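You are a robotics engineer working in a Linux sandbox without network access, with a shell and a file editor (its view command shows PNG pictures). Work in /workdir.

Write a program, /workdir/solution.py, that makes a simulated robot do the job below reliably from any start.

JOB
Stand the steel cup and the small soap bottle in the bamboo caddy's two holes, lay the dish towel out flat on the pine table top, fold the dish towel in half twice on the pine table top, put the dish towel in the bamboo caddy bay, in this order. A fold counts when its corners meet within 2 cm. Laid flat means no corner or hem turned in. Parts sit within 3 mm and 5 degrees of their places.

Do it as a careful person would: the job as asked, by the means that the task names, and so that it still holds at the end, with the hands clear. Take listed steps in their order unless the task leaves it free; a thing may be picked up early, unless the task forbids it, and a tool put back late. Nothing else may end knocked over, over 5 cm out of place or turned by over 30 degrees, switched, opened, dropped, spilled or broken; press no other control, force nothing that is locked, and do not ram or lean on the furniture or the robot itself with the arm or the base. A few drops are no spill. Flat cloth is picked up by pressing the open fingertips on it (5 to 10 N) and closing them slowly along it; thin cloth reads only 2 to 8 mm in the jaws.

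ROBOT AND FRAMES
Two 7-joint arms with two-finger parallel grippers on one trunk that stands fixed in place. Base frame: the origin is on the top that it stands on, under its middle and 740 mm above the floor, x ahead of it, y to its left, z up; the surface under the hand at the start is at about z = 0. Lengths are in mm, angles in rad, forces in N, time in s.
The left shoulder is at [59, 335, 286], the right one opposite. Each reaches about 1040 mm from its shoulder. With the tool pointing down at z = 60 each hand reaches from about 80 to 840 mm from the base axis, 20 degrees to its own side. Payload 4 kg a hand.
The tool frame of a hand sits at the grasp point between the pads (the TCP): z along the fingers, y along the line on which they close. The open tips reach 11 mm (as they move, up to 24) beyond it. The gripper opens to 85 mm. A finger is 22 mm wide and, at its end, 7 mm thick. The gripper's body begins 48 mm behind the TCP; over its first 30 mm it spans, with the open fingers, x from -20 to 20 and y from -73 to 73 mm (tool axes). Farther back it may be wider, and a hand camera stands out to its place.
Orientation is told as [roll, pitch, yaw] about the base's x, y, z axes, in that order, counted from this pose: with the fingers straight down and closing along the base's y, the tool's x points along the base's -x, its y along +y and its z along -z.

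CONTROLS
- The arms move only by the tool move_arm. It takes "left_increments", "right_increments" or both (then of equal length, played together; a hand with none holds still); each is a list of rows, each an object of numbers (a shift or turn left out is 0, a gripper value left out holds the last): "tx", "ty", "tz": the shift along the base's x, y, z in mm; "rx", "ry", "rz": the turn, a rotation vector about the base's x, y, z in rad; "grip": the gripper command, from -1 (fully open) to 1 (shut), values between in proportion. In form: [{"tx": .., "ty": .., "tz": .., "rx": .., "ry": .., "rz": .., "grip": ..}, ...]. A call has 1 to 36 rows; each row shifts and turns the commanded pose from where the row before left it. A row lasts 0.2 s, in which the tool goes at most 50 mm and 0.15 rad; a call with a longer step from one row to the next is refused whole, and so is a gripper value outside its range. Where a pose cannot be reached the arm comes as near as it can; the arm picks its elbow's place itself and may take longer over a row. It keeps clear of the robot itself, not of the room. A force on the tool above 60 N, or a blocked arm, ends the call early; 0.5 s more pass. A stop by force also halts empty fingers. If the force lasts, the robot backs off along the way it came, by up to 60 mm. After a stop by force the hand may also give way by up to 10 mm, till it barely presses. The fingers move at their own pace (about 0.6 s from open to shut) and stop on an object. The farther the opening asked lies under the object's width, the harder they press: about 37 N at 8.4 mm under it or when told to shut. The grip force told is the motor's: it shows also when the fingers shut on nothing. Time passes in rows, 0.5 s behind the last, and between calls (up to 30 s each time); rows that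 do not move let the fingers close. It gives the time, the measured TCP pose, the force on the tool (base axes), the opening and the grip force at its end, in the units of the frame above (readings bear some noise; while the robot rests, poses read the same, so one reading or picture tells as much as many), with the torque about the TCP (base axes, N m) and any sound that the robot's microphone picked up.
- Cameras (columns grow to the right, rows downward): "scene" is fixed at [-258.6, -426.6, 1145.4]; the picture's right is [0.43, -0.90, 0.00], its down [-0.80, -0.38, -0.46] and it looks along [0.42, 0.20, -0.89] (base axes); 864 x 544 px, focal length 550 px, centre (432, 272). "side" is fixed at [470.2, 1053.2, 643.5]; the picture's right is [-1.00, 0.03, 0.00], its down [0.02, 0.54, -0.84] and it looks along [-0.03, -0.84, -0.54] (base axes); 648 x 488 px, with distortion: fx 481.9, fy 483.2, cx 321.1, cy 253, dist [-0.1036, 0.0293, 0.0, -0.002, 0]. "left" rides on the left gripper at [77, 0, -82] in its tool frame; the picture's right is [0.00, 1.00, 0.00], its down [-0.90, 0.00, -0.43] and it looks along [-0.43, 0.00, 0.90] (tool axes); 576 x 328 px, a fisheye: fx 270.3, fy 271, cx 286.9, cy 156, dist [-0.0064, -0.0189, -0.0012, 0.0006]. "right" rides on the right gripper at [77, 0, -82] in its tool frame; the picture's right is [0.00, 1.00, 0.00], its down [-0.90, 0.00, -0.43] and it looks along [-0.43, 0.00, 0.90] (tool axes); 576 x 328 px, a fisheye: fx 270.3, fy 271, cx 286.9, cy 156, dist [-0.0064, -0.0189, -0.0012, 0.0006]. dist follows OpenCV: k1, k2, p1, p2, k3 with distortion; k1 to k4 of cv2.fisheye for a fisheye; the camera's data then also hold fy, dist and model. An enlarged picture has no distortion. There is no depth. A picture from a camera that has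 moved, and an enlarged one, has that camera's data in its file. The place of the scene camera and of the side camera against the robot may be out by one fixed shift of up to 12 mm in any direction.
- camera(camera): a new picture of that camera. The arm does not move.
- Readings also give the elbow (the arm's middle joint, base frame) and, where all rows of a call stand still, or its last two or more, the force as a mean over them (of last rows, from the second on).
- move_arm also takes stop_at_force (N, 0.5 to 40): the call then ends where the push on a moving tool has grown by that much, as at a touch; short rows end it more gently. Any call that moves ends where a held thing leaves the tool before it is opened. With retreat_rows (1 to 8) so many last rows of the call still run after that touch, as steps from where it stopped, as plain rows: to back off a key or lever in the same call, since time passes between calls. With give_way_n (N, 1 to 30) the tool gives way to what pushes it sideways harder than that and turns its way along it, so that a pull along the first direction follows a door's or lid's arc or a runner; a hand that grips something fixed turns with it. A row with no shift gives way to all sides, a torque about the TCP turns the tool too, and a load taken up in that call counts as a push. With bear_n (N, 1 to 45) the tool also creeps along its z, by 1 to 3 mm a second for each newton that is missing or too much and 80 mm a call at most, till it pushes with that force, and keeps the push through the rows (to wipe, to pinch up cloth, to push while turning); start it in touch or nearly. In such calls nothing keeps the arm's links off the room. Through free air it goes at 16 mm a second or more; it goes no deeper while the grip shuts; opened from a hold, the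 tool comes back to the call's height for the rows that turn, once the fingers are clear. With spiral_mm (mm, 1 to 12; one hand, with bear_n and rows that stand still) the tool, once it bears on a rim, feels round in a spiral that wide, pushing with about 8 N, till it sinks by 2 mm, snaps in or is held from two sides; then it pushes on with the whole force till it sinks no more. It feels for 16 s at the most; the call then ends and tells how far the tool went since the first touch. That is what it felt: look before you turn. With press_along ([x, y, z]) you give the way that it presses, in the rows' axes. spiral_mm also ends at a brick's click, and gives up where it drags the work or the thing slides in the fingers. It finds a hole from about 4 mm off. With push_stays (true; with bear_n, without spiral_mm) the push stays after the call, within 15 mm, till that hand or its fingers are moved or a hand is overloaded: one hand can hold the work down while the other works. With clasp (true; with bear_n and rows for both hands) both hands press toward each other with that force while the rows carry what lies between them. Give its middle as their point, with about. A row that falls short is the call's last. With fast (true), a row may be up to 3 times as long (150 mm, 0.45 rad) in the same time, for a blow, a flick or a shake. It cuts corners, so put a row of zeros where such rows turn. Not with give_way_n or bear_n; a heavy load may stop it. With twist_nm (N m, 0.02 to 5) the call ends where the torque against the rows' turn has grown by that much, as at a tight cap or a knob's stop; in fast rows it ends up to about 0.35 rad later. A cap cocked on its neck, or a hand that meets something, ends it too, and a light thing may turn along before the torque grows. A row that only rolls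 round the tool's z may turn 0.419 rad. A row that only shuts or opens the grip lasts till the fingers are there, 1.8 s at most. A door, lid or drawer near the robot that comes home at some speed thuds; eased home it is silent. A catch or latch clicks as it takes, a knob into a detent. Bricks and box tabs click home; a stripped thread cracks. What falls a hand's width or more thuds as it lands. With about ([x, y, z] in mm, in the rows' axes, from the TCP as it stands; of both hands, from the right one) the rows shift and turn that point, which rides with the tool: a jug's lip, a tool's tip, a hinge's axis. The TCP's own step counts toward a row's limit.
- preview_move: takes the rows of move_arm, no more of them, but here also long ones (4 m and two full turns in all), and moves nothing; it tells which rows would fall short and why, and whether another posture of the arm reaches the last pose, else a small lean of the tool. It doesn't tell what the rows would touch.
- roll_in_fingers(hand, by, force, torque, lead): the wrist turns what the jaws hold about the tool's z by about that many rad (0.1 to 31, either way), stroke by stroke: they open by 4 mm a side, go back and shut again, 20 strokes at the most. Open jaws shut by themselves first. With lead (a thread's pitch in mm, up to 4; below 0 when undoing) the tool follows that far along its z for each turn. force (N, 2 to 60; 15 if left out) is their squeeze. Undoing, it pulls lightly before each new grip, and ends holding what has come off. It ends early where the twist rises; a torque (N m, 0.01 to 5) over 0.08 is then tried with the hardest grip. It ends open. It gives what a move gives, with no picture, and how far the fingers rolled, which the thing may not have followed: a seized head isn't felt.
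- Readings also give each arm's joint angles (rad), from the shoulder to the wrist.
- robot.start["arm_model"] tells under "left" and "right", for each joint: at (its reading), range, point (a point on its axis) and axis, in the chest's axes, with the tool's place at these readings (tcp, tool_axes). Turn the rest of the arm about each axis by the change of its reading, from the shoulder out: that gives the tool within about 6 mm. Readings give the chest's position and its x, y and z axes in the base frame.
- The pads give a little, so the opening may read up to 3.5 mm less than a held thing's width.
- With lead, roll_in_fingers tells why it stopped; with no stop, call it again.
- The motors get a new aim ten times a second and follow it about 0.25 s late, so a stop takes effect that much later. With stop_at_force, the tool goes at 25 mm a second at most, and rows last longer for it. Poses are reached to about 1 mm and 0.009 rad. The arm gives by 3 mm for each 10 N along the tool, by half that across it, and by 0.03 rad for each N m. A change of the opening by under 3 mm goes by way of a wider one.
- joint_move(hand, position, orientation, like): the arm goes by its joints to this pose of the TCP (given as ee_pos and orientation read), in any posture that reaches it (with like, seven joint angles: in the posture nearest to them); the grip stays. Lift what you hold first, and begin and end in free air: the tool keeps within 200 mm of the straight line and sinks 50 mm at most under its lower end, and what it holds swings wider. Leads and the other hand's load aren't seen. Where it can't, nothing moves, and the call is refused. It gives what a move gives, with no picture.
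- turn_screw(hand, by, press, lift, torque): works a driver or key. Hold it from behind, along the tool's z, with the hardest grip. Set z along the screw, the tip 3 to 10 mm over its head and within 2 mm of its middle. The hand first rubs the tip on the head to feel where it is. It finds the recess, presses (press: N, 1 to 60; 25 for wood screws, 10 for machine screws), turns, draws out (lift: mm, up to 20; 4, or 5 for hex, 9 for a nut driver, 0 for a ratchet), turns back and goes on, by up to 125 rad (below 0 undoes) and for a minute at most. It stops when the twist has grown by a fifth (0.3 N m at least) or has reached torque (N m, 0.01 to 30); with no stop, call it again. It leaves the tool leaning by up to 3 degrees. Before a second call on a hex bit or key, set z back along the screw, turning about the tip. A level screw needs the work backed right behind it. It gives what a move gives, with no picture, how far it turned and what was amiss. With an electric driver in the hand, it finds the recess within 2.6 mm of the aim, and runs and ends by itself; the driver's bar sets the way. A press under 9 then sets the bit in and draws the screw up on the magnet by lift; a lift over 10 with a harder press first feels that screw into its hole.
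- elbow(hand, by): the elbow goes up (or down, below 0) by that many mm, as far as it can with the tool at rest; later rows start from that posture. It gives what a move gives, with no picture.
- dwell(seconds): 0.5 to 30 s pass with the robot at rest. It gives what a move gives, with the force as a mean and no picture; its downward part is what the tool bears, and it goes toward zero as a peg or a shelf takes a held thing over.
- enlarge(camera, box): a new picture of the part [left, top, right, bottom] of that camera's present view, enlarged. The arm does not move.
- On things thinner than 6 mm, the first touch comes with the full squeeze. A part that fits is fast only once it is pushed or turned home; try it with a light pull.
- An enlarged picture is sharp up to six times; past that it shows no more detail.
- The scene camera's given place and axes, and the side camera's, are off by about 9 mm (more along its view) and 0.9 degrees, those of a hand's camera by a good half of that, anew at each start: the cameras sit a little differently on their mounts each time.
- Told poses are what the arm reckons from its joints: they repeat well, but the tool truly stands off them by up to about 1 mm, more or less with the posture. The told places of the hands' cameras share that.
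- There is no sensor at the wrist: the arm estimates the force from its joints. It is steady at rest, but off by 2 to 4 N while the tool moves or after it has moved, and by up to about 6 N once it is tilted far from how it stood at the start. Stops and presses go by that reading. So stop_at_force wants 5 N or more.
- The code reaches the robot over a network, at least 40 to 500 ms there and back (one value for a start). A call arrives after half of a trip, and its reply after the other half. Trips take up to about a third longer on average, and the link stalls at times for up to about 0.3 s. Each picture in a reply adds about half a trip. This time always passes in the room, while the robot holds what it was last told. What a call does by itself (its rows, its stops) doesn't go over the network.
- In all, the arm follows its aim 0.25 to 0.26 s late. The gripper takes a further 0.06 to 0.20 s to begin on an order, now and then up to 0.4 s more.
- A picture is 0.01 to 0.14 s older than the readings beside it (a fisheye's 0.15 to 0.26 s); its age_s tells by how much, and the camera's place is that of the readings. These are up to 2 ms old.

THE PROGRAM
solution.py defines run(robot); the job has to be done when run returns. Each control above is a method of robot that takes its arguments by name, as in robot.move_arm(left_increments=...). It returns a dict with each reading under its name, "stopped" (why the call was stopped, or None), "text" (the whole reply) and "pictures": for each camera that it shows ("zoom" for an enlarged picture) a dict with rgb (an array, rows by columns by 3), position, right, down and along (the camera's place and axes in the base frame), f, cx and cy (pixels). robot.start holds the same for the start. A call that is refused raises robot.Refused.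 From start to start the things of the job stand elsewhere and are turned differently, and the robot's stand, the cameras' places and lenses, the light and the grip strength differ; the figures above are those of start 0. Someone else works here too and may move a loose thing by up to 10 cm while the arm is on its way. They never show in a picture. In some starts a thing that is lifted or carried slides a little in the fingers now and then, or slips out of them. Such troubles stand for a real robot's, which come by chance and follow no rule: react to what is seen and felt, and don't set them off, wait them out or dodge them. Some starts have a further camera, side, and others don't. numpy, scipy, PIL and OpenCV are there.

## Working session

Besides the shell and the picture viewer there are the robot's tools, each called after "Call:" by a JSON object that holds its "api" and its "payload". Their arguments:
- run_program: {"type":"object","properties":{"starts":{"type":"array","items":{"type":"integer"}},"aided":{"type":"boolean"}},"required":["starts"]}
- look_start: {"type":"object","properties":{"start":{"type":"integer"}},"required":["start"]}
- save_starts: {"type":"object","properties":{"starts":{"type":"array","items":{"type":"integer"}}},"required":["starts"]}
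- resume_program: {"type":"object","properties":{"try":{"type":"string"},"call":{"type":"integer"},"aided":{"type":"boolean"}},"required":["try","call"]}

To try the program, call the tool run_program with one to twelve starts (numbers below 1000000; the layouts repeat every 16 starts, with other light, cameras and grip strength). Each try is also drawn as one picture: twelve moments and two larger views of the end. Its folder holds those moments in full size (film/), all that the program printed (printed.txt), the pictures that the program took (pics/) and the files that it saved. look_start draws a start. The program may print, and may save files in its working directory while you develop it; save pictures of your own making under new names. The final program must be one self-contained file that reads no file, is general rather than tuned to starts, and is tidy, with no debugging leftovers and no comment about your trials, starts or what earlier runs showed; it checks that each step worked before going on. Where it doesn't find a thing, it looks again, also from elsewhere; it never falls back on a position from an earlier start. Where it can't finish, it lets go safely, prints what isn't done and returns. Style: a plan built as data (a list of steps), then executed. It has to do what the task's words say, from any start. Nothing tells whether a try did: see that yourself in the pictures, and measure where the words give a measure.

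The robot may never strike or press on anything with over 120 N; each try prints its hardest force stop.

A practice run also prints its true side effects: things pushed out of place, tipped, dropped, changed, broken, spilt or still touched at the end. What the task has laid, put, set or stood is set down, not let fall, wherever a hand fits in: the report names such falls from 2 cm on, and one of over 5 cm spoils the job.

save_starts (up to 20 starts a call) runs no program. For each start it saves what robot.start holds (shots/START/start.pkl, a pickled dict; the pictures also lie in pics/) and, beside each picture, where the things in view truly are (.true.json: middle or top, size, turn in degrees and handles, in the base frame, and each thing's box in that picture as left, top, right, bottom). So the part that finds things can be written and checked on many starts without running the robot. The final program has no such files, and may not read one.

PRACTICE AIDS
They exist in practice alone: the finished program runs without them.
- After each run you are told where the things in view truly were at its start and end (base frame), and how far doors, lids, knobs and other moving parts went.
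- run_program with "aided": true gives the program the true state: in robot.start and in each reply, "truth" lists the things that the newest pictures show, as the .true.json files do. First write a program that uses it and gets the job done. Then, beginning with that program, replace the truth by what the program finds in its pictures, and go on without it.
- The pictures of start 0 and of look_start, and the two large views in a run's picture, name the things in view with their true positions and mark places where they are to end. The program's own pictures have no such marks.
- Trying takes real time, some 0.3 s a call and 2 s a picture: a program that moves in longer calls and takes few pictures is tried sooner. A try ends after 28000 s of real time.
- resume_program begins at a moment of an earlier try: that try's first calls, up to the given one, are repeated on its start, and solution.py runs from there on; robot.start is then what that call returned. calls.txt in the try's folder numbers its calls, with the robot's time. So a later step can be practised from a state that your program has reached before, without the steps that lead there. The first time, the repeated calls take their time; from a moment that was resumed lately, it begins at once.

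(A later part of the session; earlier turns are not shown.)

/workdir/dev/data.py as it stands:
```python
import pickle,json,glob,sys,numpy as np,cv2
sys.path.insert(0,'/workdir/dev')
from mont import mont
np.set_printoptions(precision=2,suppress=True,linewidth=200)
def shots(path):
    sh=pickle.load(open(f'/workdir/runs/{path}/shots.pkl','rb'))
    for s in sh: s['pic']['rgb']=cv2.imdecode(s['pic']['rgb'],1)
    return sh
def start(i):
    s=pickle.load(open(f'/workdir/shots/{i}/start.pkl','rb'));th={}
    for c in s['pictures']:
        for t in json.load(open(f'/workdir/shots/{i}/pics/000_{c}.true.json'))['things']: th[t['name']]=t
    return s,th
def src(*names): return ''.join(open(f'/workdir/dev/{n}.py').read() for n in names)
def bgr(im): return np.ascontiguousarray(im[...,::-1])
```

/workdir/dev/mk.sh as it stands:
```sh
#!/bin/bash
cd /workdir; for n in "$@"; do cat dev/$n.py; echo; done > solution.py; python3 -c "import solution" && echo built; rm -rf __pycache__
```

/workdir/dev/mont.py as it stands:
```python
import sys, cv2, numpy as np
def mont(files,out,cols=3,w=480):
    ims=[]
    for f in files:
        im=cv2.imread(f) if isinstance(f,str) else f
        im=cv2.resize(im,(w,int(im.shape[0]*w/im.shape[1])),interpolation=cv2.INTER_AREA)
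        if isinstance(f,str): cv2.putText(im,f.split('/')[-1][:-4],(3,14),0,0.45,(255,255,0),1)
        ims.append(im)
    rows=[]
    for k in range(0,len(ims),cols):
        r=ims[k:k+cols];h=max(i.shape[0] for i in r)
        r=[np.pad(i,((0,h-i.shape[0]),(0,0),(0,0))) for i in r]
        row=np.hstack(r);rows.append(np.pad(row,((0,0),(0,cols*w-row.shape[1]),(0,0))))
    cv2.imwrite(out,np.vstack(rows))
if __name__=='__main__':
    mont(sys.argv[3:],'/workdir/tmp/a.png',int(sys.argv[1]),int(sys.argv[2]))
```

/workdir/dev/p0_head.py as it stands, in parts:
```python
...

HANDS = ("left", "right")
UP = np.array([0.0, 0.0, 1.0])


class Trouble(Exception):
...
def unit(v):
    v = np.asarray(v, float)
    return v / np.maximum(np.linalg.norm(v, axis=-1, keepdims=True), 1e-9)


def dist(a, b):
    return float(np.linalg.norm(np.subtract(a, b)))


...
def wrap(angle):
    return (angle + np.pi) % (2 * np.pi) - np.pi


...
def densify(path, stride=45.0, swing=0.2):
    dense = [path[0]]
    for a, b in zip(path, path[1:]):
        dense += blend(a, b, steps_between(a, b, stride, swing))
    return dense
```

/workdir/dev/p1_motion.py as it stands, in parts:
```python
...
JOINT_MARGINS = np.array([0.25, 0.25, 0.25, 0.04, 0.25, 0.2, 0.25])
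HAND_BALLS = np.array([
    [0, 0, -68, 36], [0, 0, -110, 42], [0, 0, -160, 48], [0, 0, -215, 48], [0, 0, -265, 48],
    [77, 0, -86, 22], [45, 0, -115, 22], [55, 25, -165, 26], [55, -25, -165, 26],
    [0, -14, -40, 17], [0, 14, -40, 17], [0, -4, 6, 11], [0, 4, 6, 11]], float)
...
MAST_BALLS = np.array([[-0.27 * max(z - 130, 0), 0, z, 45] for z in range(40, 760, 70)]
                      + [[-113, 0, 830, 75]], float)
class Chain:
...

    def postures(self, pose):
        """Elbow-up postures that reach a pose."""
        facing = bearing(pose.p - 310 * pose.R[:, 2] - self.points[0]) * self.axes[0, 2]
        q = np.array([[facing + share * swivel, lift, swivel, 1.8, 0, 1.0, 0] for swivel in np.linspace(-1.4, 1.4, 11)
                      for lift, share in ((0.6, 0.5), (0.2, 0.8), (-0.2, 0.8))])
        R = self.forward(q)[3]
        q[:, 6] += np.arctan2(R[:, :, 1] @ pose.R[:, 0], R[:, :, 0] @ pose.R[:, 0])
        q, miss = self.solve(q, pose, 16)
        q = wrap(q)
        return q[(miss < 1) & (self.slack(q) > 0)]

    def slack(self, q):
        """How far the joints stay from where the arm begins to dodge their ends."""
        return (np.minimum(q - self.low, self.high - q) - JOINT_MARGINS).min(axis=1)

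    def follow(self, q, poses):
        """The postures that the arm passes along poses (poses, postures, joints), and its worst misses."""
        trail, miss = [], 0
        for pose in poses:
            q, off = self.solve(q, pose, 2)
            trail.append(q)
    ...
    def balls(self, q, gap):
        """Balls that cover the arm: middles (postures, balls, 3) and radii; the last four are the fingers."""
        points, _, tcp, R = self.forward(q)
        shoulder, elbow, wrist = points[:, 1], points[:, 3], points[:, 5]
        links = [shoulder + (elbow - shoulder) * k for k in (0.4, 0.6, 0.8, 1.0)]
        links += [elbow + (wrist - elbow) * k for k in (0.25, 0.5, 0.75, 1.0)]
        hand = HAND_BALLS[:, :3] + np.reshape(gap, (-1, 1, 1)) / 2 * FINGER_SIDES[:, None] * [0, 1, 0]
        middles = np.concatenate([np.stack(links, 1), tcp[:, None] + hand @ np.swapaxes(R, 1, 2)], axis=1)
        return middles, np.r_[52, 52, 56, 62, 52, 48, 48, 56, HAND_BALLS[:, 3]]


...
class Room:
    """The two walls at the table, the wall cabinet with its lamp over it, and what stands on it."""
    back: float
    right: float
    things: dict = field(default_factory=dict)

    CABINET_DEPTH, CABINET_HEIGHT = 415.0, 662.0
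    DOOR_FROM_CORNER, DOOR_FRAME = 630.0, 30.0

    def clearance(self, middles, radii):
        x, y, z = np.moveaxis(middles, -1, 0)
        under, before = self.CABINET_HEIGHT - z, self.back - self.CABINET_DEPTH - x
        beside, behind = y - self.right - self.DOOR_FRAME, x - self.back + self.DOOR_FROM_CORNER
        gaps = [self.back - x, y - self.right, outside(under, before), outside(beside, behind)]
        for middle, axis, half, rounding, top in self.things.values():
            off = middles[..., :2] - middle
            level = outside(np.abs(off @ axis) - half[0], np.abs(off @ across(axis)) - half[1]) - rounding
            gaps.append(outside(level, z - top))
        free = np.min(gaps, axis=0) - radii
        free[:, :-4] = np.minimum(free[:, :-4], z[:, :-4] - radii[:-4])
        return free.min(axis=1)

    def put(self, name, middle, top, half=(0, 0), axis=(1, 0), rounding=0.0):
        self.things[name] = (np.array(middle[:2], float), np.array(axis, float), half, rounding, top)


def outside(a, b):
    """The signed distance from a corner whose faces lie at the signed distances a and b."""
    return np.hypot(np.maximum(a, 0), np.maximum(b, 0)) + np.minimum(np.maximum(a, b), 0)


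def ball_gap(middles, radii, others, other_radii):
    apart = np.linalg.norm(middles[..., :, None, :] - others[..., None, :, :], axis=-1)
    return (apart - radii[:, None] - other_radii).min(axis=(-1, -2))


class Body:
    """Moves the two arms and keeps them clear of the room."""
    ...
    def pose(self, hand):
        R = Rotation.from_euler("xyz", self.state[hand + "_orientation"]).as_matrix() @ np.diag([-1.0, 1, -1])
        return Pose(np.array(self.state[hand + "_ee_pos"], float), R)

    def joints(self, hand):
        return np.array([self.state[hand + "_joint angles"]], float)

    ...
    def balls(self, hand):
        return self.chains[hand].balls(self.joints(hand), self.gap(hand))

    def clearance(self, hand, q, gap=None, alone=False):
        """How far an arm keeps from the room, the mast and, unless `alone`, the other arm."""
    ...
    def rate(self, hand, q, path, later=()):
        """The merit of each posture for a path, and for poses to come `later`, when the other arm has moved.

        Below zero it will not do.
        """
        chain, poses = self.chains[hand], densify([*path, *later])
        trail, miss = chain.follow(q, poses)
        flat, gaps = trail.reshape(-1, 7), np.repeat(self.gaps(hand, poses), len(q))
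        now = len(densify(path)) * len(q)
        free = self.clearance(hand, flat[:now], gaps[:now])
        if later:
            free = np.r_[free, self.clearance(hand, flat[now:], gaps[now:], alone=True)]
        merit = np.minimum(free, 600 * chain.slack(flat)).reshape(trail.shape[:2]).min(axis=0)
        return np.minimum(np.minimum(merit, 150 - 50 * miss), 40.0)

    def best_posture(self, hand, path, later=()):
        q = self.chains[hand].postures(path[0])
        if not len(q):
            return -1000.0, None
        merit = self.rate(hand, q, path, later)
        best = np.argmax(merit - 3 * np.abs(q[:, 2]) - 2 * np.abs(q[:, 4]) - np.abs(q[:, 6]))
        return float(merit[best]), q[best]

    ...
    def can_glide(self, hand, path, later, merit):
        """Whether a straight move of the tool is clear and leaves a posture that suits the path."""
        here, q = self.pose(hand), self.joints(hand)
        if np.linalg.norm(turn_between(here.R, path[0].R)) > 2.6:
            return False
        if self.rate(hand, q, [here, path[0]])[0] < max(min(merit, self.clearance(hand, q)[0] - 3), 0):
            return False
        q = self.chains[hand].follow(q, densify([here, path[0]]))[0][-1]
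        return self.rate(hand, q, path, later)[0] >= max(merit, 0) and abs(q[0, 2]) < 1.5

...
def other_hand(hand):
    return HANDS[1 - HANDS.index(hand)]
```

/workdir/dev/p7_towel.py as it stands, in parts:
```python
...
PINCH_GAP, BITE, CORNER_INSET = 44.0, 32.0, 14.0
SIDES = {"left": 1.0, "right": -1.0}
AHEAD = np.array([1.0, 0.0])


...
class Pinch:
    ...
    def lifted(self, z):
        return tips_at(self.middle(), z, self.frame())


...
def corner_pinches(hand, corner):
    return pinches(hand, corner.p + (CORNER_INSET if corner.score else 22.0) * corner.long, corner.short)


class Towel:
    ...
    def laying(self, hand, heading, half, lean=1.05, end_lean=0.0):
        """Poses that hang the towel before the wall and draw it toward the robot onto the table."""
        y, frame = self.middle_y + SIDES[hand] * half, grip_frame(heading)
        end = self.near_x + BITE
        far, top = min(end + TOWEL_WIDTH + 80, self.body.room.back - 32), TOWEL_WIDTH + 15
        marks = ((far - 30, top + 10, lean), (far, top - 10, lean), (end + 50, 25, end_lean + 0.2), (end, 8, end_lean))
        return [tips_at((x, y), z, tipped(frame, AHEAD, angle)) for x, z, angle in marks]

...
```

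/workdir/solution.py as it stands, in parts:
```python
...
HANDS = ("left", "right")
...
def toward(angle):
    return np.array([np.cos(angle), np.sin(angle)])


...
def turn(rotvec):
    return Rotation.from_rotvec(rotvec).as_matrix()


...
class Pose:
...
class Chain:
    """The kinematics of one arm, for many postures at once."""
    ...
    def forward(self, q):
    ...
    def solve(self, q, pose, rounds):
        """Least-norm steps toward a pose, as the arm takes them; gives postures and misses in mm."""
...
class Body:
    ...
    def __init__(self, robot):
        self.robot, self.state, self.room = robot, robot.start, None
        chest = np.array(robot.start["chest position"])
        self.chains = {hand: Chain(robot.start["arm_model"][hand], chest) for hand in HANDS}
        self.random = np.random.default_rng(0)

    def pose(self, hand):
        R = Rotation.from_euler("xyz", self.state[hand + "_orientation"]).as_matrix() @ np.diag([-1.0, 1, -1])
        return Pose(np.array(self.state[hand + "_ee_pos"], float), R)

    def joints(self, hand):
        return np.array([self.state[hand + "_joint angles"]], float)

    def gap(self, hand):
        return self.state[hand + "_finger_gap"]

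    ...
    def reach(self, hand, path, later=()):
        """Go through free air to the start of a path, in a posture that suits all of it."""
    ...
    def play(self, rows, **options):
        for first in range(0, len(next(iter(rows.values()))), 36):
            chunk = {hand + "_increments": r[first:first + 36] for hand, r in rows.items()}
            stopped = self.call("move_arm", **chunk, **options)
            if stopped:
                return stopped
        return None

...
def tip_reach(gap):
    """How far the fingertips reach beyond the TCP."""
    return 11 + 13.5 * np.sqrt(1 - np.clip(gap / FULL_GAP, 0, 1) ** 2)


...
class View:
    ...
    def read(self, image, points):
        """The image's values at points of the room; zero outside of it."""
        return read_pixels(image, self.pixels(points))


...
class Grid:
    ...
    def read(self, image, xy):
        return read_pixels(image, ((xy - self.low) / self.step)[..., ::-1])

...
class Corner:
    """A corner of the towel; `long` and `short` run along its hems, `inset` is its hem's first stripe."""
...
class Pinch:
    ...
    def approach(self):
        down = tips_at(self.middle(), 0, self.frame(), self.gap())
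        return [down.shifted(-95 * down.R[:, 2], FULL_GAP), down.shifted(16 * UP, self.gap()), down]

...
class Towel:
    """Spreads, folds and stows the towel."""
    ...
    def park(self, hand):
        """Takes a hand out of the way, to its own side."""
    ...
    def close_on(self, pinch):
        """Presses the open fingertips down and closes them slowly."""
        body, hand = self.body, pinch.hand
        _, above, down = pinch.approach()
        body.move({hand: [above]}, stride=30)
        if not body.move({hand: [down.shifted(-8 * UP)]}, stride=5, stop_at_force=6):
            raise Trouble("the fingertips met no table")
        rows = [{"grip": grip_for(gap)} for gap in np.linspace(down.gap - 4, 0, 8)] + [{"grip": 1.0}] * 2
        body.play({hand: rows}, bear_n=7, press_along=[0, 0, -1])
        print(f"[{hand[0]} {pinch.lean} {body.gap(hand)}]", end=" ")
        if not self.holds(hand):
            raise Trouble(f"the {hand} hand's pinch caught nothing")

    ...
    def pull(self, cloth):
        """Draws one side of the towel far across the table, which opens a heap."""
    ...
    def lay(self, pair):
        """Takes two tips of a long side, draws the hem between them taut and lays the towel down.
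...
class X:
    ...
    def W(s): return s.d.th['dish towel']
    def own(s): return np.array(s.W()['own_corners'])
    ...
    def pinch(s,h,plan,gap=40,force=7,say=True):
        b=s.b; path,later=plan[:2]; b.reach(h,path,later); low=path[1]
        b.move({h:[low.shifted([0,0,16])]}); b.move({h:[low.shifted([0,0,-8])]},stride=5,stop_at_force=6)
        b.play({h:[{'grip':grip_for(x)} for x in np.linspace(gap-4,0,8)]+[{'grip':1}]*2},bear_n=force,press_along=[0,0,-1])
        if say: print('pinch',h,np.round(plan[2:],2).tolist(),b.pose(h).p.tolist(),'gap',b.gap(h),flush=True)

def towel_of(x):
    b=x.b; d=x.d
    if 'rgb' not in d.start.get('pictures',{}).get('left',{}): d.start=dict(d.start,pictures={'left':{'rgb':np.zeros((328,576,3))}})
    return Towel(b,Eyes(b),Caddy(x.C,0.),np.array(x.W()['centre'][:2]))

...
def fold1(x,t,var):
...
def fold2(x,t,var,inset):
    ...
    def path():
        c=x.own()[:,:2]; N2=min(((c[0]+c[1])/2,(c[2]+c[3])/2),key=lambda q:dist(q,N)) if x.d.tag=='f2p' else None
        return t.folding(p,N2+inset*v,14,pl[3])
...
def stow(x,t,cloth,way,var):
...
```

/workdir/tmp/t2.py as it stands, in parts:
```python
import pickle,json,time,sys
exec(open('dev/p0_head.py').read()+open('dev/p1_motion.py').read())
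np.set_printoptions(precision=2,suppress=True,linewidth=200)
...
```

```bash
cd /workdir; cat > dev/mock.py <<'E'
import sys; sys.path.insert(0,'/workdir/dev')
from data import *
exec(open('/workdir/solution.py').read())
class Mock:
    class Refused(Exception): pass
    def __init__(s,i):
        s.start,s.th=start(i); s.start=dict(s.start,truth=list(s.th.values())); s.s={k:v for k,v in s.start.items() if k not in('pictures',)}; s.t=0; s.swings=0
        s.ch={h:Chain(s.start['arm_model'][h],np.array(s.start['chest position'])) for h in HANDS}
        for h in HANDS: s.put(h,np.array([s.s[h+'_joint angles']]))
    def put(s,h,q):
        _,_,p,R=s.ch[h].forward(q); s.s[h+'_joint angles']=q[0].tolist(); s.s[h+'_ee_pos']=p[0].tolist(); s.s[h+'_orientation']=Rotation.from_matrix(R[0]@np.diag([-1.,1,-1])).as_euler('xyz').tolist()
    def out(s,stopped=None): s.s['stopped']=stopped; s.s['time_s']=round(s.t,1); return dict(s.s)
    def move_arm(s,**kw):
        st=None
        for h in HANDS:
            rows=kw.get(h+'_increments') or []; assert len(rows)<=36; q=np.array([s.s[h+'_joint angles']]); _,_,p,R=s.ch[h].forward(q); p,R=p[0],R[0]
            for r in rows:
                d=np.array([r.get(k,0) for k in('tx','ty','tz','rx','ry','rz')]); assert np.linalg.norm(d[:3])<=50*(3 if kw.get('fast') else 1) and np.linalg.norm(d[3:])<=.15*(3 if kw.get('fast') else 1),d
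                p=p+d[:3]; R=turn(d[3:])@R; q,_=s.ch[h].solve(q,Pose(p,R),3)
                if 'grip' in r: s.s[h+'_finger_gap']=max((1-r['grip'])/2*85,2.0)
                if kw.get('stop_at_force') and p[2]+tip_reach(s.s[h+'_finger_gap'])*R[2,2]<0: st='force'; break
            s.put(h,q)
        s.t+=0.2*max(len(kw.get(h+'_increments') or []) for h in HANDS)+0.8
        return s.out(st)
    def joint_move(s,hand,position,orientation,like): s.put(hand,np.array([like])); s.t+=4; s.swings+=1; return s.out()
    def enlarge(s,**kw): return dict(pictures={'zoom':dict(rgb=np.zeros((4,4,3),np.uint8),f=1,cx=0,cy=0,position=[0,0,0],right=[1,0,0],down=[0,1,0],along=[0,0,1])})
    camera=enlarge
E
cat > tmp/m1.py <<'E'
exec(open('/workdir/dev/mock.py').read())
import builtins,time
mount_offset=lambda v:None
def take(self,pinch,later): self.body.reach(pinch.hand,pinch.approach(),later); self.close_on(pinch)
Towel.take=take
X.show=lambda s,t:None
class FC:
    def __init__(s,c): s.c=np.array(c,float)
    def middle(s): return s.c.mean(0)
    def outline(s): return np.concatenate([np.linspace(a,b,100) for a,b in zip(s.c,np.roll(s.c,-1,0))])
    def corners(s,l): return []
for i in map(int,sys.argv[1:]):
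    m=Mock(i); x=X(m); t=towel_of(x); W=x.W(); t0=time.time()
    def setc(c): W['own_corners']=[[*p,1] for p in c]
    def look(z=410): t.park('right'); t.eyes.look('left',t.spot,z); print('t',round(m.t),m.swings,end=' ')
    try:
        print('\n==',i,x.T,t.near_x,t.middle_y); look(); t.pull(FC(x.own()[[0,3,2],:2])); look()
        n,Y=t.near_x,t.middle_y; c=np.array([[n,Y+200],[n+280,Y+200],[n+280,Y-200],[n,Y-200]])
        print(t.lay([Corner(np.array([n+20,Y+230.]),toward(-1.1),toward(0.47),34,1),Corner(np.array([n+160,Y-200.]),toward(2),toward(0.43),34,1)])); look()
        print(t.lay([Corner(c[1],toward(-1.57),toward(3.14),34,1),Corner(c[2],toward(1.57),toward(3.14),34,1)])); look()
        setc(c); fold1(x,t,i%3); look(); setc(c[[0,0,3,3]]); way=fold2(x,t,i%3,70); look(330)
        s=way[1]*200; stow(x,t,FC([[n,Y],[n+140,Y],[n+140,Y+s],[n,Y+s]]),way,0); print('t',m.t,m.swings,'cpu',time.time()-t0)
    except Trouble as e: print('TROUBLE',e)
E
python3 tmp/m1.py 0 4 7 13 12 2
```

```text
== 0 [348. -25.   0.] 310.0 18.0
t 15 3 [r 0.55 2.0] TROUBLE the right arm would touch something near [ 470. -182.  133.]

== 4 [298.  75.   0.] 308.0 118.0
t 19 4 [r 0.3 2.0] t 59 9 False
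t 78 13 False
t 104 19 [l 0.25 2.0] [r 0 2.0] f1 head [(np.float64(1.6), -0.3), (np.float64(-1.6), 0.6)]
TROUBLE the left arm would touch something near [312. 304. 135.]

== 7 [248. -25.   0.] 258.0 18.0
t 17 4 [r 0 2.0] t 55 8 False
t 67 10 False
t 72 10 TROUBLE the left arm finds no clear way

== 13 [ 298. -175.    0.] 308.0 0.0
t 9 2 [r 0 2.0] t 48 6 False
t 53 6 [l -0.3 2.0] TROUBLE the right hand has no room at [ 578. -186.  118.]

== 12 [348.  75.   0.] 310.0 118.0
t 23 5 [r 0.55 2.0] t 46 5 [l -0.5 2.0] [r 0 2.0] taut 382 True
t 105 10 False
t 113 11 [l 0.25 2.0] [r 0 2.0] f1 head [(np.float64(1.6), -0.3), (np.float64(-1.6), 0)]
t 176 19 [r -0.25 2.0] f2 right -3.1 0 [380. 318.]
t 218 23 [r 0 2.0] bay [ 444. -245.]
t 261.6 26 cpu 5.194353342056274

== 2 [ 348. -125.    0.] 310.0 0.0
t 15 3 [r 0.3 2.0] t 54 8 [l 0 2.0] [r 0 2.0] taut 382 True
t 109 12 [l 0 2.0] [r 0 2.0] taut 382 True
t 163 16 [l 0 2.0] [r 0 2.0] f1 head [(np.float64(1.6), 0), (np.float64(-1.6), 0)]
t 213 20 [r -0.25 2.0] f2 right -3.1 0 [380. 200.]
t 268 27 [r 0 2.0] bay [ 444. -445.]
t 303.20000000000016 28 cpu 2.610762119293213
```

```bash
cd /workdir; python3 - <<'E'
s=open('dev/p1_motion.py').read()
s=s.replace("""    CABINET_DEPTH, CABINET_HEIGHT = 415.0, 662.0
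""","""    CABINET_DEPTH, CABINET_HEIGHT = 402.0, 676.0
    LAMP_FROM_WALL, LAMP_HALF, LAMP_HEIGHT = 360.0, 25.0, 660.0
""")
s=s.replace("""        gaps = [self.back - x, y - self.right, outside(under, before), outside(beside, behind)]
""","""        lamp = outside(self.LAMP_HEIGHT - z, np.abs(self.back - self.LAMP_FROM_WALL - x) - self.LAMP_HALF)
        gaps = [self.back - x, y - self.right, outside(under, before), outside(beside, behind), lamp]
""")
s=s.replace("np.r_[52, 52, 56, 62, 52, 48, 48, 56, HAND_BALLS[:, 3]]","np.r_[52, 52, 54, 58, 52, 48, 48, 54, HAND_BALLS[:, 3]]")
open('dev/p1_motion.py','w').write(s)
E
cat >> dev/mock.py <<'E'
def why(b,hand,path,later=()):
    ch=b.chains[hand]; q=ch.postures(path[0])
    if not len(q): print('  no posture'); return
    m=b.rate(hand,q,path,later); k=np.argmax(m); poses=densify([*path,*later]); tr,miss=ch.follow(q[k:k+1],poses); tr=tr[:,0]; g=b.gaps(hand,poses)
    mid,r=ch.balls(tr,g); room=b.room.clearance(mid,r); i=np.argmin(room)
    per=[b.room.clearance(np.concatenate([mid[i:i+1,[j]*5]],1),r[[j]*5])[0] if j<len(r)-4 else 99 for j in range(len(r))]
    sl=ch.slack(tr); j=np.argmin(sl); jj=np.argmin(np.minimum(tr[j]-ch.low,ch.high-tr[j])-JOINT_MARGINS)
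    print(f'  {hand} merit {m[k]:.0f} miss {miss[0]:.1f} room {room[i]:.0f} at {poses[i].p.round()} ball {np.argmin(per)} {mid[i,np.argmin(per)].round()} slack {600*sl[j]:.0f} j{jj+1} at {poses[j].p.round()} mast {ball_gap(mid,r,MAST_BALLS[:,:3],MAST_BALLS[:,3]).min()-10:.0f} other {ball_gap(mid,r,*b.balls(other_hand(hand)))[:len(densify(path))].min()-10:.0f} q0 {q[k].round(1)}')
_choose=Body.choose
def choose(s,hand,plans,enough=20.):
    plans=list(plans); p=_choose(s,hand,plans,enough)
    if p is None:
        ms=[s.best_posture(hand,*pl[:2])[0] for pl in plans]; print()
        for k in np.argsort(ms)[::-1][:2]: why(s,hand,*plans[k][:2])
    return p
Body.choose=choose
E
dev/mk.sh p0_head p1_motion p2_view p3_find p4_cloth p5_eyes p7_towel devlib xlib e9; python3 tmp/m1.py 0 4 7 13 12
```

```text
built

== 0 [348. -25.   0.] 310.0 18.0
t 15 3 [r 0.55 2.0] t 45 5 [l 0 2.0] [r 0 2.0] taut 382 True
t 90 6 [l 0 2.0] [r 0 2.0] taut 382 True
t 133 7 [l 0 2.0] [r 0 2.0] f1 head [(np.float64(1.6), 0), (np.float64(-1.6), 0)]
t 174 9 [r -0.25 2.0] f2 right -3.1 0 [380. 218.]
t 224 15 [r 0 2.0] bay [ 444. -345.]
t 276.8000000000001 21 cpu 2.384676933288574

== 4 [298.  75.   0.] 308.0 118.0
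t 23 5 [r 0.3 2.0] t 53 7 [l -0.5 2.0] [r 0 2.0] taut 382 True
t 122 15 
  left merit -7 miss 1.3 room -7 at [579. 312. 116.] ball 3 [276. 473. 617.] slack 160 j4 at [605. 308. 322.] mast 242 other 454 q0 [-0.7  0.8 -0.4  1.7 -0.4  0.8  1.9]
  left merit -13 miss 2.4 room -13 at [363. 308.  41.] ball 3 [256. 225. 643.] slack 24 j4 at [385. 308.  50.] mast 207 other 343 q0 [ 0.1  0.9  0.9  1.5 -1.1  1.5 -0.6]
False
t 131 16 [l 0.25 2.0] [r 0 2.0] f1 head [(np.float64(1.6), -0.3), (np.float64(-1.6), 0.6)]
TROUBLE the right arm would touch something near [294. -68.  96.]

== 7 [248. -25.   0.] 258.0 18.0
t 17 4 [r 0 2.0] t 72 13 
  left merit -6 miss 2.1 room -6 at [299. 230.  75.] ball 3 [217. 131. 622.] slack 109 j4 at [555. 208. 322.] mast 173 other 168 q0 [1.  0.6 0.4 1.9 0.  1.1 0.5]
  left merit -10 miss 0.6 room -10 at [295. 230.  50.] ball 3 [202. 157. 642.] slack 104 j4 at [295. 230.  24.] mast 172 other 183 q0 [1.  0.4 0.3 2.2 0.1 0.8 0.7]
False
t 99 19 
  left merit -4 miss 0.4 room -4 at [342. 208.  50.] ball 3 [218. 127. 619.] slack 105 j4 at [555. 208. 322.] mast 180 other 194 q0 [ 0.8  0.8  0.9  1.7 -0.7  1.1 -1.2]
  left merit -4 miss 0.4 room -4 at [342. 208.  50.] ball 3 [218. 127. 619.] slack 105 j4 at [555. 208. 322.] mast 180 other 194 q0 [ 0.8  0.8  0.9  1.7 -0.7  1.1  1.9]
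False
t 126 25 [l 0.25 2.0] [r 0 2.0] f1 head [(np.float64(1.6), -0.3), (np.float64(-1.6), 0)]
TROUBLE the left arm would touch something near [262. 204. 135.]

== 13 [ 298. -175.    0.] 308.0 0.0
t 13 3 [r 0 2.0] t 48 6 [l -0.3 2.0] [r 0 2.0] taut 382 TROUBLE the arms would meet

== 12 [348.  75.   0.] 310.0 118.0
t 23 5 [r 0.55 2.0] t 46 5 [l 0.25 2.0] [r 0 2.0] taut 382 True
t 91 6 [l 0.25 2.0] [r 0 2.0] taut 382 True
t 138 8 [l 0 2.0] [r 0 2.0] f1 head [(np.float64(1.6), 0), (np.float64(-1.6), 0)]
t 179 10 [r -0.25 2.0] f2 right -3.1 0 [380. 318.]
t 221 14 [r 0 2.0] bay [ 444. -245.]
t 262.0000000000001 17 cpu 2.5572283267974854
```

```bash
cd /workdir; cat > tmp/m2.py <<'E'
exec(open('/workdir/dev/mock.py').read())
m=Mock(7); x=X(m); t=towel_of(x); b=x.b; ch=b.chains['left']; print(ch.low,ch.high)
n,Y=t.near_x,t.middle_y
cn=Corner(np.array([n+280,Y+200]),toward(-1.57),toward(3.14),34,1)
for p in list(corner_pinches('left',cn))[:1]:
    heading = -np.pi / 2 * np.sign(toward(p.heading) @ cn.long)
    path=p.approach(); later=[p.lifted(50), *t.laying('left', heading, 190)]
    q=ch.postures(path[0]); me=b.rate('left',q,path,later); poses=densify([*path,*later]); tr,miss=ch.follow(q,poses)
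    e0=ch.forward(q)[0][:,3]; e1=ch.forward(tr[-1])[0][:,3]
    for k in np.argsort(e0[:,1]): print(q[k].round(1),e0[k].round(),'->',e1[k].round(),tr[-1,k].round(1),round(me[k]))
E
python3 tmp/m2.py
```

```text
[-3.05 -2.2  -3.05  0.03 -3.05 -2.04 -3.05] [3.05 2.2  3.05 2.53 3.05 2.04 3.05]
[-2.4 -0.8 -2.3  1.6 -0.7  1.1 -1.2] [269. 119. 584.] -> [228. 202. 650.] [-2.6 -0.5 -2.9  2.5 -0.6  0.2 -1.4] -91
[ 0.8  0.8  0.9  1.7 -0.7  1.1 -1.2] [269. 123. 586.] -> [227. 201. 650.] [ 0.7  0.5  0.3  2.5 -0.7  0.2 -1.4] -30
[ 0.8  0.8  0.9  1.7 -0.7  1.  -1.3] [270. 125. 588.] -> [227. 201. 650.] [ 0.7  0.5  0.3  2.5 -0.7  0.2 -1.4] -30
[ 0.8  0.7  0.8  1.7 -0.6  1.  -1.3] [271. 138. 595.] -> [229. 205. 650.] [ 0.7  0.5  0.2  2.5 -0.6  0.2 -1.4] -32
[ 0.8  0.7  0.8  1.7 -0.6  1.  -1.3] [271. 139. 596.] -> [229. 206. 651.] [ 0.7  0.5  0.2  2.5 -0.6  0.2 -1.4] -32
[ 0.7  0.7  0.8  1.7 -0.6  1.  -1.3] [271. 144. 599.] -> [231. 208. 651.] [ 0.6  0.5  0.2  2.5 -0.6  0.2 -1.5] -34
[ 0.7  0.7  0.8  1.7 -0.6  1.  -1.3] [272. 152. 602.] -> [233. 212. 651.] [ 0.6  0.5  0.2  2.5 -0.5  0.2 -1.5] -36
[ 0.7  0.7  0.7  1.7 -0.5  1.  -1.4] [274. 165. 609.] -> [236. 219. 652.] [ 0.6  0.5  0.1  2.5 -0.4  0.2 -1.7] -39
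[ 0.6  0.7  0.6  1.7 -0.5  0.9 -1.4] [276. 175. 612.] -> [238. 224. 652.] [ 0.6  0.5  0.1  2.5 -0.3  0.2 -1.7] -41
[ 0.6  0.7  0.6  1.7 -0.4  0.9 -1.5] [277. 181. 614.] -> [240. 226. 652.] [ 0.5  0.5  0.1  2.5 -0.2  0.2 -1.8] -42
[ 0.6  0.6  0.5  1.7 -0.4  0.9 -1.5] [279. 196. 619.] -> [243. 233. 652.] [ 0.5  0.5  0.   2.5 -0.1  0.2 -1.9] -45
[ 0.5  0.6  0.4  1.7 -0.3  0.9 -1.6] [282. 211. 623.] -> [247. 240. 652.] [ 0.5  0.5 -0.   2.5  0.   0.2 -2.1] -48
[ 0.5  0.6  0.3  1.7 -0.2  0.9 -1.6] [285. 224. 625.] -> [250. 246. 652.] [ 0.4  0.5 -0.1  2.5  0.2  0.2 -2.2] -49
[ 0.4  0.6  0.2  1.7 -0.2  0.9 -1.7] [287. 234. 627.] -> [253. 252. 651.] [ 0.4  0.5 -0.1  2.5  0.3  0.2 -2.3] -49
[ 0.4  0.6  0.2  1.7 -0.2  0.9 -1.7] [289. 242. 628.] -> [256. 256. 651.] [ 0.4  0.5 -0.1  2.5  0.4  0.2 -2.4] -49
[ 0.3  0.6  0.   1.7 -0.   0.9 -1.8] [296. 271. 629.] -> [269. 279. 648.] [ 0.3  0.5 -0.3  2.4  0.7  0.2 -2.8] -207
[ 0.3  0.6  0.   1.7 -0.   0.9 -1.8] [297. 272. 629.] -> [269. 280. 648.] [ 0.3  0.5 -0.3  2.4  0.7  0.2 -2.8] -220
[ 0.3  0.6  0.   1.7 -0.   0.9 -1.8] [297. 272. 629.] -> [269. 280. 647.] [ 0.3  0.5 -0.3  2.4  0.7  0.2 -2.8] -231
[ 0.1  0.6 -0.2  1.6  0.1  0.9 -2. ] [305. 302. 626.] -> [228. 204. 650.] [ 0.7  0.5  0.2  2.5  2.5 -0.2 -4.6] -1418
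[ 0.1  0.6 -0.2  1.6  0.2  0.9 -2. ] [307. 308. 626.] -> [218. 184. 647.] [ 0.8  0.5  0.4  2.5  2.3 -0.3 -4.3] -1004
[ 0.1  0.6 -0.3  1.6  0.2  0.9 -2. ] [311. 319. 623.] -> [199. 143. 636.] [ 1.   0.6  0.6  2.5  2.1 -0.4 -4.1] -919
[ 0.   0.7 -0.4  1.6  0.3  0.9 -2.1] [315. 331. 620.] -> [197. 138. 634.] [ 1.   0.6  0.7  2.5  2.  -0.4 -4. ] -864
[-0.   0.7 -0.5  1.6  0.4  0.9 -2.1] [320. 344. 616.] -> [284. 305. 641.] [ 0.1  0.6 -0.5  2.4  1.   0.3 -3. ] -822
[-0.1  0.7 -0.6  1.6  0.4  0.9 -2.2] [326. 360. 611.] -> [285. 307. 641.] [ 0.1  0.6 -0.5  2.4  1.   0.3 -3.1] -784
[-0.1  0.7 -0.6  1.6  0.5  0.9 -2.2] [328. 366. 608.] -> [283. 304. 642.] [ 0.1  0.6 -0.5  2.4  0.9  0.3 -3. ] -772
[-0.1  0.7 -0.6  1.6  0.5  1.  -2.2] [330. 371. 606.] -> [282. 302. 642.] [ 0.2  0.6 -0.4  2.4  0.9  0.3 -3. ] -760
[-0.2  0.7 -0.7  1.6  0.6  1.  -2.3] [337. 387. 597.] -> [286. 309. 640.] [ 0.1  0.6 -0.5  2.4  1.   0.3 -3.1] -729
[-0.2  0.7 -0.7  1.6  0.6  1.  -2.3] [337. 387. 597.] -> [286. 309. 640.] [ 0.1  0.6 -0.5  2.4  1.   0.3 -3.1] -729
[-0.2  0.7 -0.7  1.6  0.6  1.  -2.3] [337. 387. 597.] -> [286. 309. 640.] [ 0.1  0.6 -0.5  2.4  1.   0.3 -3.1] -728
[-0.2  0.8 -0.8  1.6  0.6  1.  -2.3] [341. 394. 593.] -> [290. 315. 638.] [ 0.1  0.6 -0.5  2.4  1.   0.3 -3.1] -714
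[-0.2  0.8 -0.8  1.6  0.7  1.  -2.4] [346. 405. 586.] -> [297. 326. 634.] [ 0.   0.6 -0.6  2.4  1.1  0.4 -3.2] -694
[-0.2  0.8 -0.9  1.6  0.7  1.  -2.4] [349. 411. 581.] -> [301. 333. 630.] [ 0.   0.6 -0.6  2.4  1.1  0.4 -3.2] -682
```

```bash
cd /workdir; python3 - <<'E'
s=open('dev/p1_motion.py').read()
a=s.index("    def postures(self, pose):"); b=s.index("    def slack(self, q):")
s=s[:a]+'''    def postures(self, pose):
        """Postures that reach a pose, with the elbow swung from one side over the top to the other."""
        shoulder, wrist = self.points[1], pose.p - dist(self.tcp, self.points[5]) * pose.R[:, 2]
        upper, fore = dist(self.points[3], shoulder), dist(self.points[5], self.points[3])
        line, span = unit(wrist - shoulder), dist(wrist, shoulder)
        along, top = (upper ** 2 - fore ** 2 + span ** 2) / (2 * span), unit(UP - line[2] * line)
        around = toward(np.linspace(-1.4, 1.4, 29)).T @ [top, np.cross(line, top)]
        elbows = shoulder + along * line + np.sqrt(max(upper ** 2 - along ** 2, 1)) * around
        q = np.tile([0, 0.6, 0, 1.5, 0, 1.0, 0], (len(elbows), 1))
        for j in range(7):
            points, axes, _, R = self.forward(q)
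            have, want = ((points[:, 3] - shoulder, elbows - shoulder), (points[:, 5] - points[:, 3], wrist - points[:, 3]),
                          (R[..., 2], pose.R[:, 2]), (R[..., 0], pose.R[:, 0]))[j // 2]
            have, want = np.cross(axes[:, j], have), np.cross(axes[:, j], want)
            q[:, j] += np.arctan2((np.cross(have, want) * axes[:, j]).sum(axis=1), (have * want).sum(axis=1))
        q, miss = self.solve(q, pose, 4)
        q = wrap(q)
        return q[(miss < 1) & (self.slack(q) > 0)]

'''+s[b:]
s=s.replace("""        merit = np.minimum(free, 600 * chain.slack(flat)).reshape(trail.shape[:2]).min(axis=0)
""","""        own_side = SIDES[hand] * chain.forward(flat)[0][:, 3, 1] - 70
        merit = np.min([free, own_side, 600 * chain.slack(flat)], axis=0).reshape(trail.shape[:2]).min(axis=0)
""")
s=s.replace("return self.rate(hand, q, path, later)[0] >= max(merit, 0) and abs(q[0, 2]) < 1.5","return self.rate(hand, q, path, later)[0] >= max(merit, 0) and q[0, 1] > 0")
open('dev/p1_motion.py','w').write(s)
s=open('dev/p0_head.py').read()
s=s.replace('HANDS = ("left", "right")\nUP = np.array([0.0, 0.0, 1.0])\n','HANDS = ("left", "right")\nSIDES = {"left": 1.0, "right": -1.0}\nUP, AHEAD = np.array([0.0, 0.0, 1.0]), np.array([1.0, 0.0])\n')
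open('dev/p0_head.py','w').write(s)
s=open('dev/p7_towel.py').read()
s=s.replace('SIDES = {"left": 1.0, "right": -1.0}\nAHEAD = np.array([1.0, 0.0])\n','')
open('dev/p7_towel.py','w').write(s)
E
dev/mk.sh p0_head p1_motion p2_view p3_find p4_cloth p5_eyes p7_towel devlib xlib e9; python3 tmp/m2.py | awk 'NR%2==0'; python3 tmp/m1.py 0 4 7 13 12
```

```text
built
[ 1.   1.2  1.6  1.7 -1.2  1.6 -0.9] [287.   3. 423.] -> [145. -60. 419.] [ 1.4  1.2  1.6  2.5 -1.3  1.3 -0.5] -134
[ 1.   1.1  1.5  1.7 -1.1  1.4 -0.9] [277.  21. 472.] -> [146. -20. 504.] [ 1.4  1.   1.4  2.5 -1.3  1.1 -0.6] -93
[ 1.   1.   1.3  1.7 -1.   1.3 -1. ] [270.  48. 517.] -> [168.  63. 593.] [ 1.2  0.7  1.1  2.5 -1.3  0.7 -0.7] -36
[ 0.9  0.9  1.1  1.7 -0.8  1.2 -1.1] [268.  83. 556.] -> [216. 179. 646.] [ 0.8  0.5  0.4  2.5 -0.9  0.3 -1.1] -100
[ 0.8  0.8  0.9  1.7 -0.7  1.  -1.3] [270. 125. 588.] -> [227. 201. 650.] [ 0.7  0.5  0.3  2.5 -0.7  0.2 -1.4] -30
[ 0.7  0.7  0.6  1.7 -0.5  1.  -1.4] [275. 171. 611.] -> [237. 222. 652.] [ 0.6  0.5  0.1  2.5 -0.3  0.2 -1.7] -40
[ 0.5  0.6  0.3  1.7 -0.3  0.9 -1.6] [284. 220. 625.] -> [249. 244. 652.] [ 0.5  0.5 -0.   2.5  0.1  0.2 -2.2] -49
[ 0.3  0.6  0.   1.7 -0.   0.9 -1.8] [296. 269. 629.] -> [268. 277. 648.] [ 0.3  0.5 -0.3  2.4  0.7  0.2 -2.8] -165
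[ 0.1  0.6 -0.3  1.6  0.2  0.9 -2. ] [311. 318. 624.] -> [199. 143. 636.] [ 1.   0.6  0.6  2.5  2.1 -0.4 -4.1] -925
[-0.1  0.7 -0.6  1.6  0.5  0.9 -2.2] [328. 365. 609.] -> [283. 304. 641.] [ 0.1  0.6 -0.5  2.4  1.   0.3 -3. ] -774
[-0.2  0.8 -0.8  1.6  0.7  1.  -2.4] [346. 407. 585.] -> [298. 327. 633.] [ 0.   0.6 -0.6  2.4  1.1  0.4 -3.2] -691
[-0.3  0.9 -1.1  1.6  0.8  1.1 -2.5] [366. 442. 553.] -> [334. 380. 602.] [-0.2  0.7 -0.9  2.4  1.3  0.6 -3.4] -612
[-0.4  1.  -1.3  1.6  1.   1.3 -2.6] [385. 470. 514.] -> [369. 425. 555.] [-0.3  0.9 -1.1  2.4  1.3  0.8 -3.5] -532
[-0.4  1.1 -1.4  1.6  1.1  1.4 -2.7] [403. 490. 470.] -> [402. 459. 495.] [-0.3  1.1 -1.3  2.4  1.4  1.  -3.6] -529
[-0.4  1.3 -1.6  1.6  1.3  1.6 -2.8] [420. 499. 422.] -> [429. 478. 424.] [-0.4  1.3 -1.5  2.4  1.4  1.3 -3.6] -541

== 0 [348. -25.   0.] 310.0 18.0
t 15 3 [r 0.55 2.0] t 59 9 [l 0 2.0] [r 0 2.0] taut 382 True
t 114 13 [l 0 2.0] [r 0 2.0] taut 382 True
t 157 14 [l 0 2.0] [r 0 2.0] f1 head [(np.float64(1.6), 0), (np.float64(-1.6), 0)]
t 194 15 [r -0.25 2.0] f2 right -3.1 0 [380. 218.]
t 263 26 [r 0 2.0] bay [ 444. -345.]
t 311.6000000000001 31 cpu 2.6577672958374023

== 4 [298.  75.   0.] 308.0 118.0
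t 31 7 
  right merit -44 miss 0.1 room 40 at [468. -82.  33.] ball 8 [468. -82. 101.] slack 204 j4 at [354. 403.  65.] mast 194 other 145 q0 [ 0.7  1.4 -1.4  0.6  0.9  1.3  1. ]
  right merit -97 miss 0.0 room 40 at [468. -82.  33.] ball 8 [468. -82. 101.] slack 65 j6 at [400. 167. 114.] mast 153 other 32 q0 [ 1.   1.4 -1.4  1.   1.9  1.5 -1.5]
TROUBLE no side of the towel is in reach

== 7 [248. -25.   0.] 258.0 18.0
TROUBLE the left arm finds no clear way

== 13 [ 298. -175.    0.] 308.0 0.0
t 13 3 [r 0 2.0] t 86 16 [l 0 2.0] [r 0 2.0] taut 382 True
t 155 24 [l 0 2.0] [r 0 2.0] taut 382 True
t 208 28 [l 0 2.0] [r 0 2.0] f1 head [(np.float64(1.6), 0), (np.float64(-1.6), 0)]
t 265 34 [r -0.25 2.0] f2 right -3.1 0.6 [378. 200.]
t 312 39 [r 0 2.0] bay [ 394. -495.]
t 369.4000000000002 46 cpu 3.2481019496917725

== 12 [348.  75.   0.] 310.0 118.0
t 19 4 
  right merit -32 miss 0.1 room 40 at [470. -82.  32.] ball 8 [470. -82. 101.] slack 74 j6 at [507. 145. 114.] mast 201 other 40 q0 [ 0.7  1.4 -1.4  0.9  1.8  1.3 -1.1]
  right merit -673 miss 16.5 room 42 at [470. -82.  32.] ball 8 [470. -82. 101.] slack -27 j4 at [420. 460.  39.] mast 161 other 1 q0 [ 0.8  1.4 -1.   0.3  0.6  1.2  0.8]
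TROUBLE no side of the towel is in reach
```

```bash
cd /workdir; python3 - <<'E'
s=open('dev/p1_motion.py').read()
s=s.replace("""        own_side = SIDES[hand] * chain.forward(flat)[0][:, 3, 1] - 70
""","""        points, _, tcp, _ = chain.forward(flat)
        own_side = SIDES[hand] * points[:, 3, 1] - np.minimum(SIDES[hand] * tcp[:, 1] - 120, 190)
""")
open('dev/p1_motion.py','w').write(s)
E
dev/mk.sh p0_head p1_motion p2_view p3_find p4_cloth p5_eyes p7_towel devlib xlib e9
cat > tmp/m2.py <<'E'
exec(open('/workdir/dev/mock.py').read())
_sw=Body.swing
def sw(s,hand,goal):
    q=s.joints(hand)[0]; n=m.swings
    try: _sw(s,hand,goal)
    finally: print('\n   swing',hand,q.round(1),'->',goal.round(1),s.clearance(hand,np.array([q,goal])).round(),'hops',m.swings-n,sys._getframe(2).f_code.co_name,end=' ')
Body.swing=sw
exec(open('/workdir/tmp/m1.py').read().split('\n',1)[1])
E
python3 tmp/m2.py 7 0
```

```text
built

== 7 [248. -25.   0.] 258.0 18.0

   swing left [-0.4  0.8 -1.6  1.6  0.8  1.6  1.9] -> [-1.2  0.5 -2.7  2.3  0.6  1.6 -2.2] [12. 64.] hops 2 look t 9 2 
   swing right [-0.7  0.1  0.1  1.8 -0.   1.2 -2.4] -> [ 0.9  1.  -0.7  1.3  1.2  1.1  1.4] [-11.  52.] hops 5 take [r -0.5 2.0] 
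   swing right [-0.3  0.7 -1.1  1.9  0.8  1.   2.2] -> [-1.1  0.6 -1.6  2.1  0.9  1.   1.1] [ 1. 23.] hops 0 park TROUBLE the right arm finds no clear way

== 0 [348. -25.   0.] 310.0 18.0

   swing right [ 2.5 -0.7  1.4  1.7  0.7  1.6  2. ] -> [0.2 0.1 0.  2.1 0.  0.7 1.9] [-27.  72.] hops 2 park 
   swing left [-0.1  0.4 -0.7  1.6  0.3  1.2  2.4] -> [-2.6  0.5 -2.6  2.3  0.3  0.9 -0.1] [ -5. 131.] hops 1 look t 15 3 [r 0.55 2.0] 
   swing left [-2.6  0.5 -2.6  2.3  0.3  0.9 -0.1] -> [ 1.2  0.1  0.   1.9  0.5  1.1 -1.4] [131. 126.] hops 2 look t 45 5 
   swing left [ 0.5  0.1  0.6  2.1 -0.1  0.7  0.1] -> [-0.6  1.1 -1.7  2.2  1.1  1.4 -0.5] [ 72. 122.] hops 3 take [l 0 2.0] [r 0 2.0] taut 382 True

   swing left [-0.5  1.1 -1.7  2.2  1.1  1.4 -0.1] -> [ 1.2  0.1  0.   1.9  0.5  1.1 -1.4] [112. 137.] hops 2 look t 103 10 [l 0 2.0] [r 0 2.0] taut 382 True
t 145 10 
   swing left [ 1.   0.2  1.2  2.2 -0.4  0.7  0.4] -> [ 0.7  0.8  0.8  1.5 -0.7  1.1 -1.3] [73. 47.] hops 1 take [l 0 2.0] [r 0 2.0] f1 head [(np.float64(1.6), 0), (np.float64(-1.6), 0)]
t 182 11 
   swing left [ 2.3  0.1  1.   1.9  0.4  1.1 -1.6] -> [ 0.   0.1  0.   2.1 -0.   0.7  0. ] [105.  72.] hops 2 park 
   swing right [ 0.9  0.2  0.9  2.1 -0.2  0.7 -1.4] -> [ 0.7  1.1 -1.   1.3  1.1  1.3  1.3] [73. 42.] hops 2 take [r -0.25 2.0] f2 right -3.1 0 [380. 218.]

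   swing right [-0.3  0.8 -1.4  2.   0.9  1.2  1.7] -> [ 0.2  0.1  0.   2.1  0.   0.7 -2.1] [33. 72.] hops 3 park t 235 18 
   swing right [ 0.2  0.1  0.   2.1  0.   0.7 -2.1] -> [ 1.3  0.7  0.7  1.8 -0.5  0.9 -0.3] [ 72. 121.] hops 1 take [r 0 2.0] 
   swing right [ 2.5 -0.7  2.2  1.7  0.7  1.  -2.1] -> [-2.2  0.4 -1.8  2.3 -0.   0.6  1. ] [ 27. 104.] hops 4 look bay [ 444. -345.]
t 283.20000000000016 23 cpu 3.2490224838256836
```

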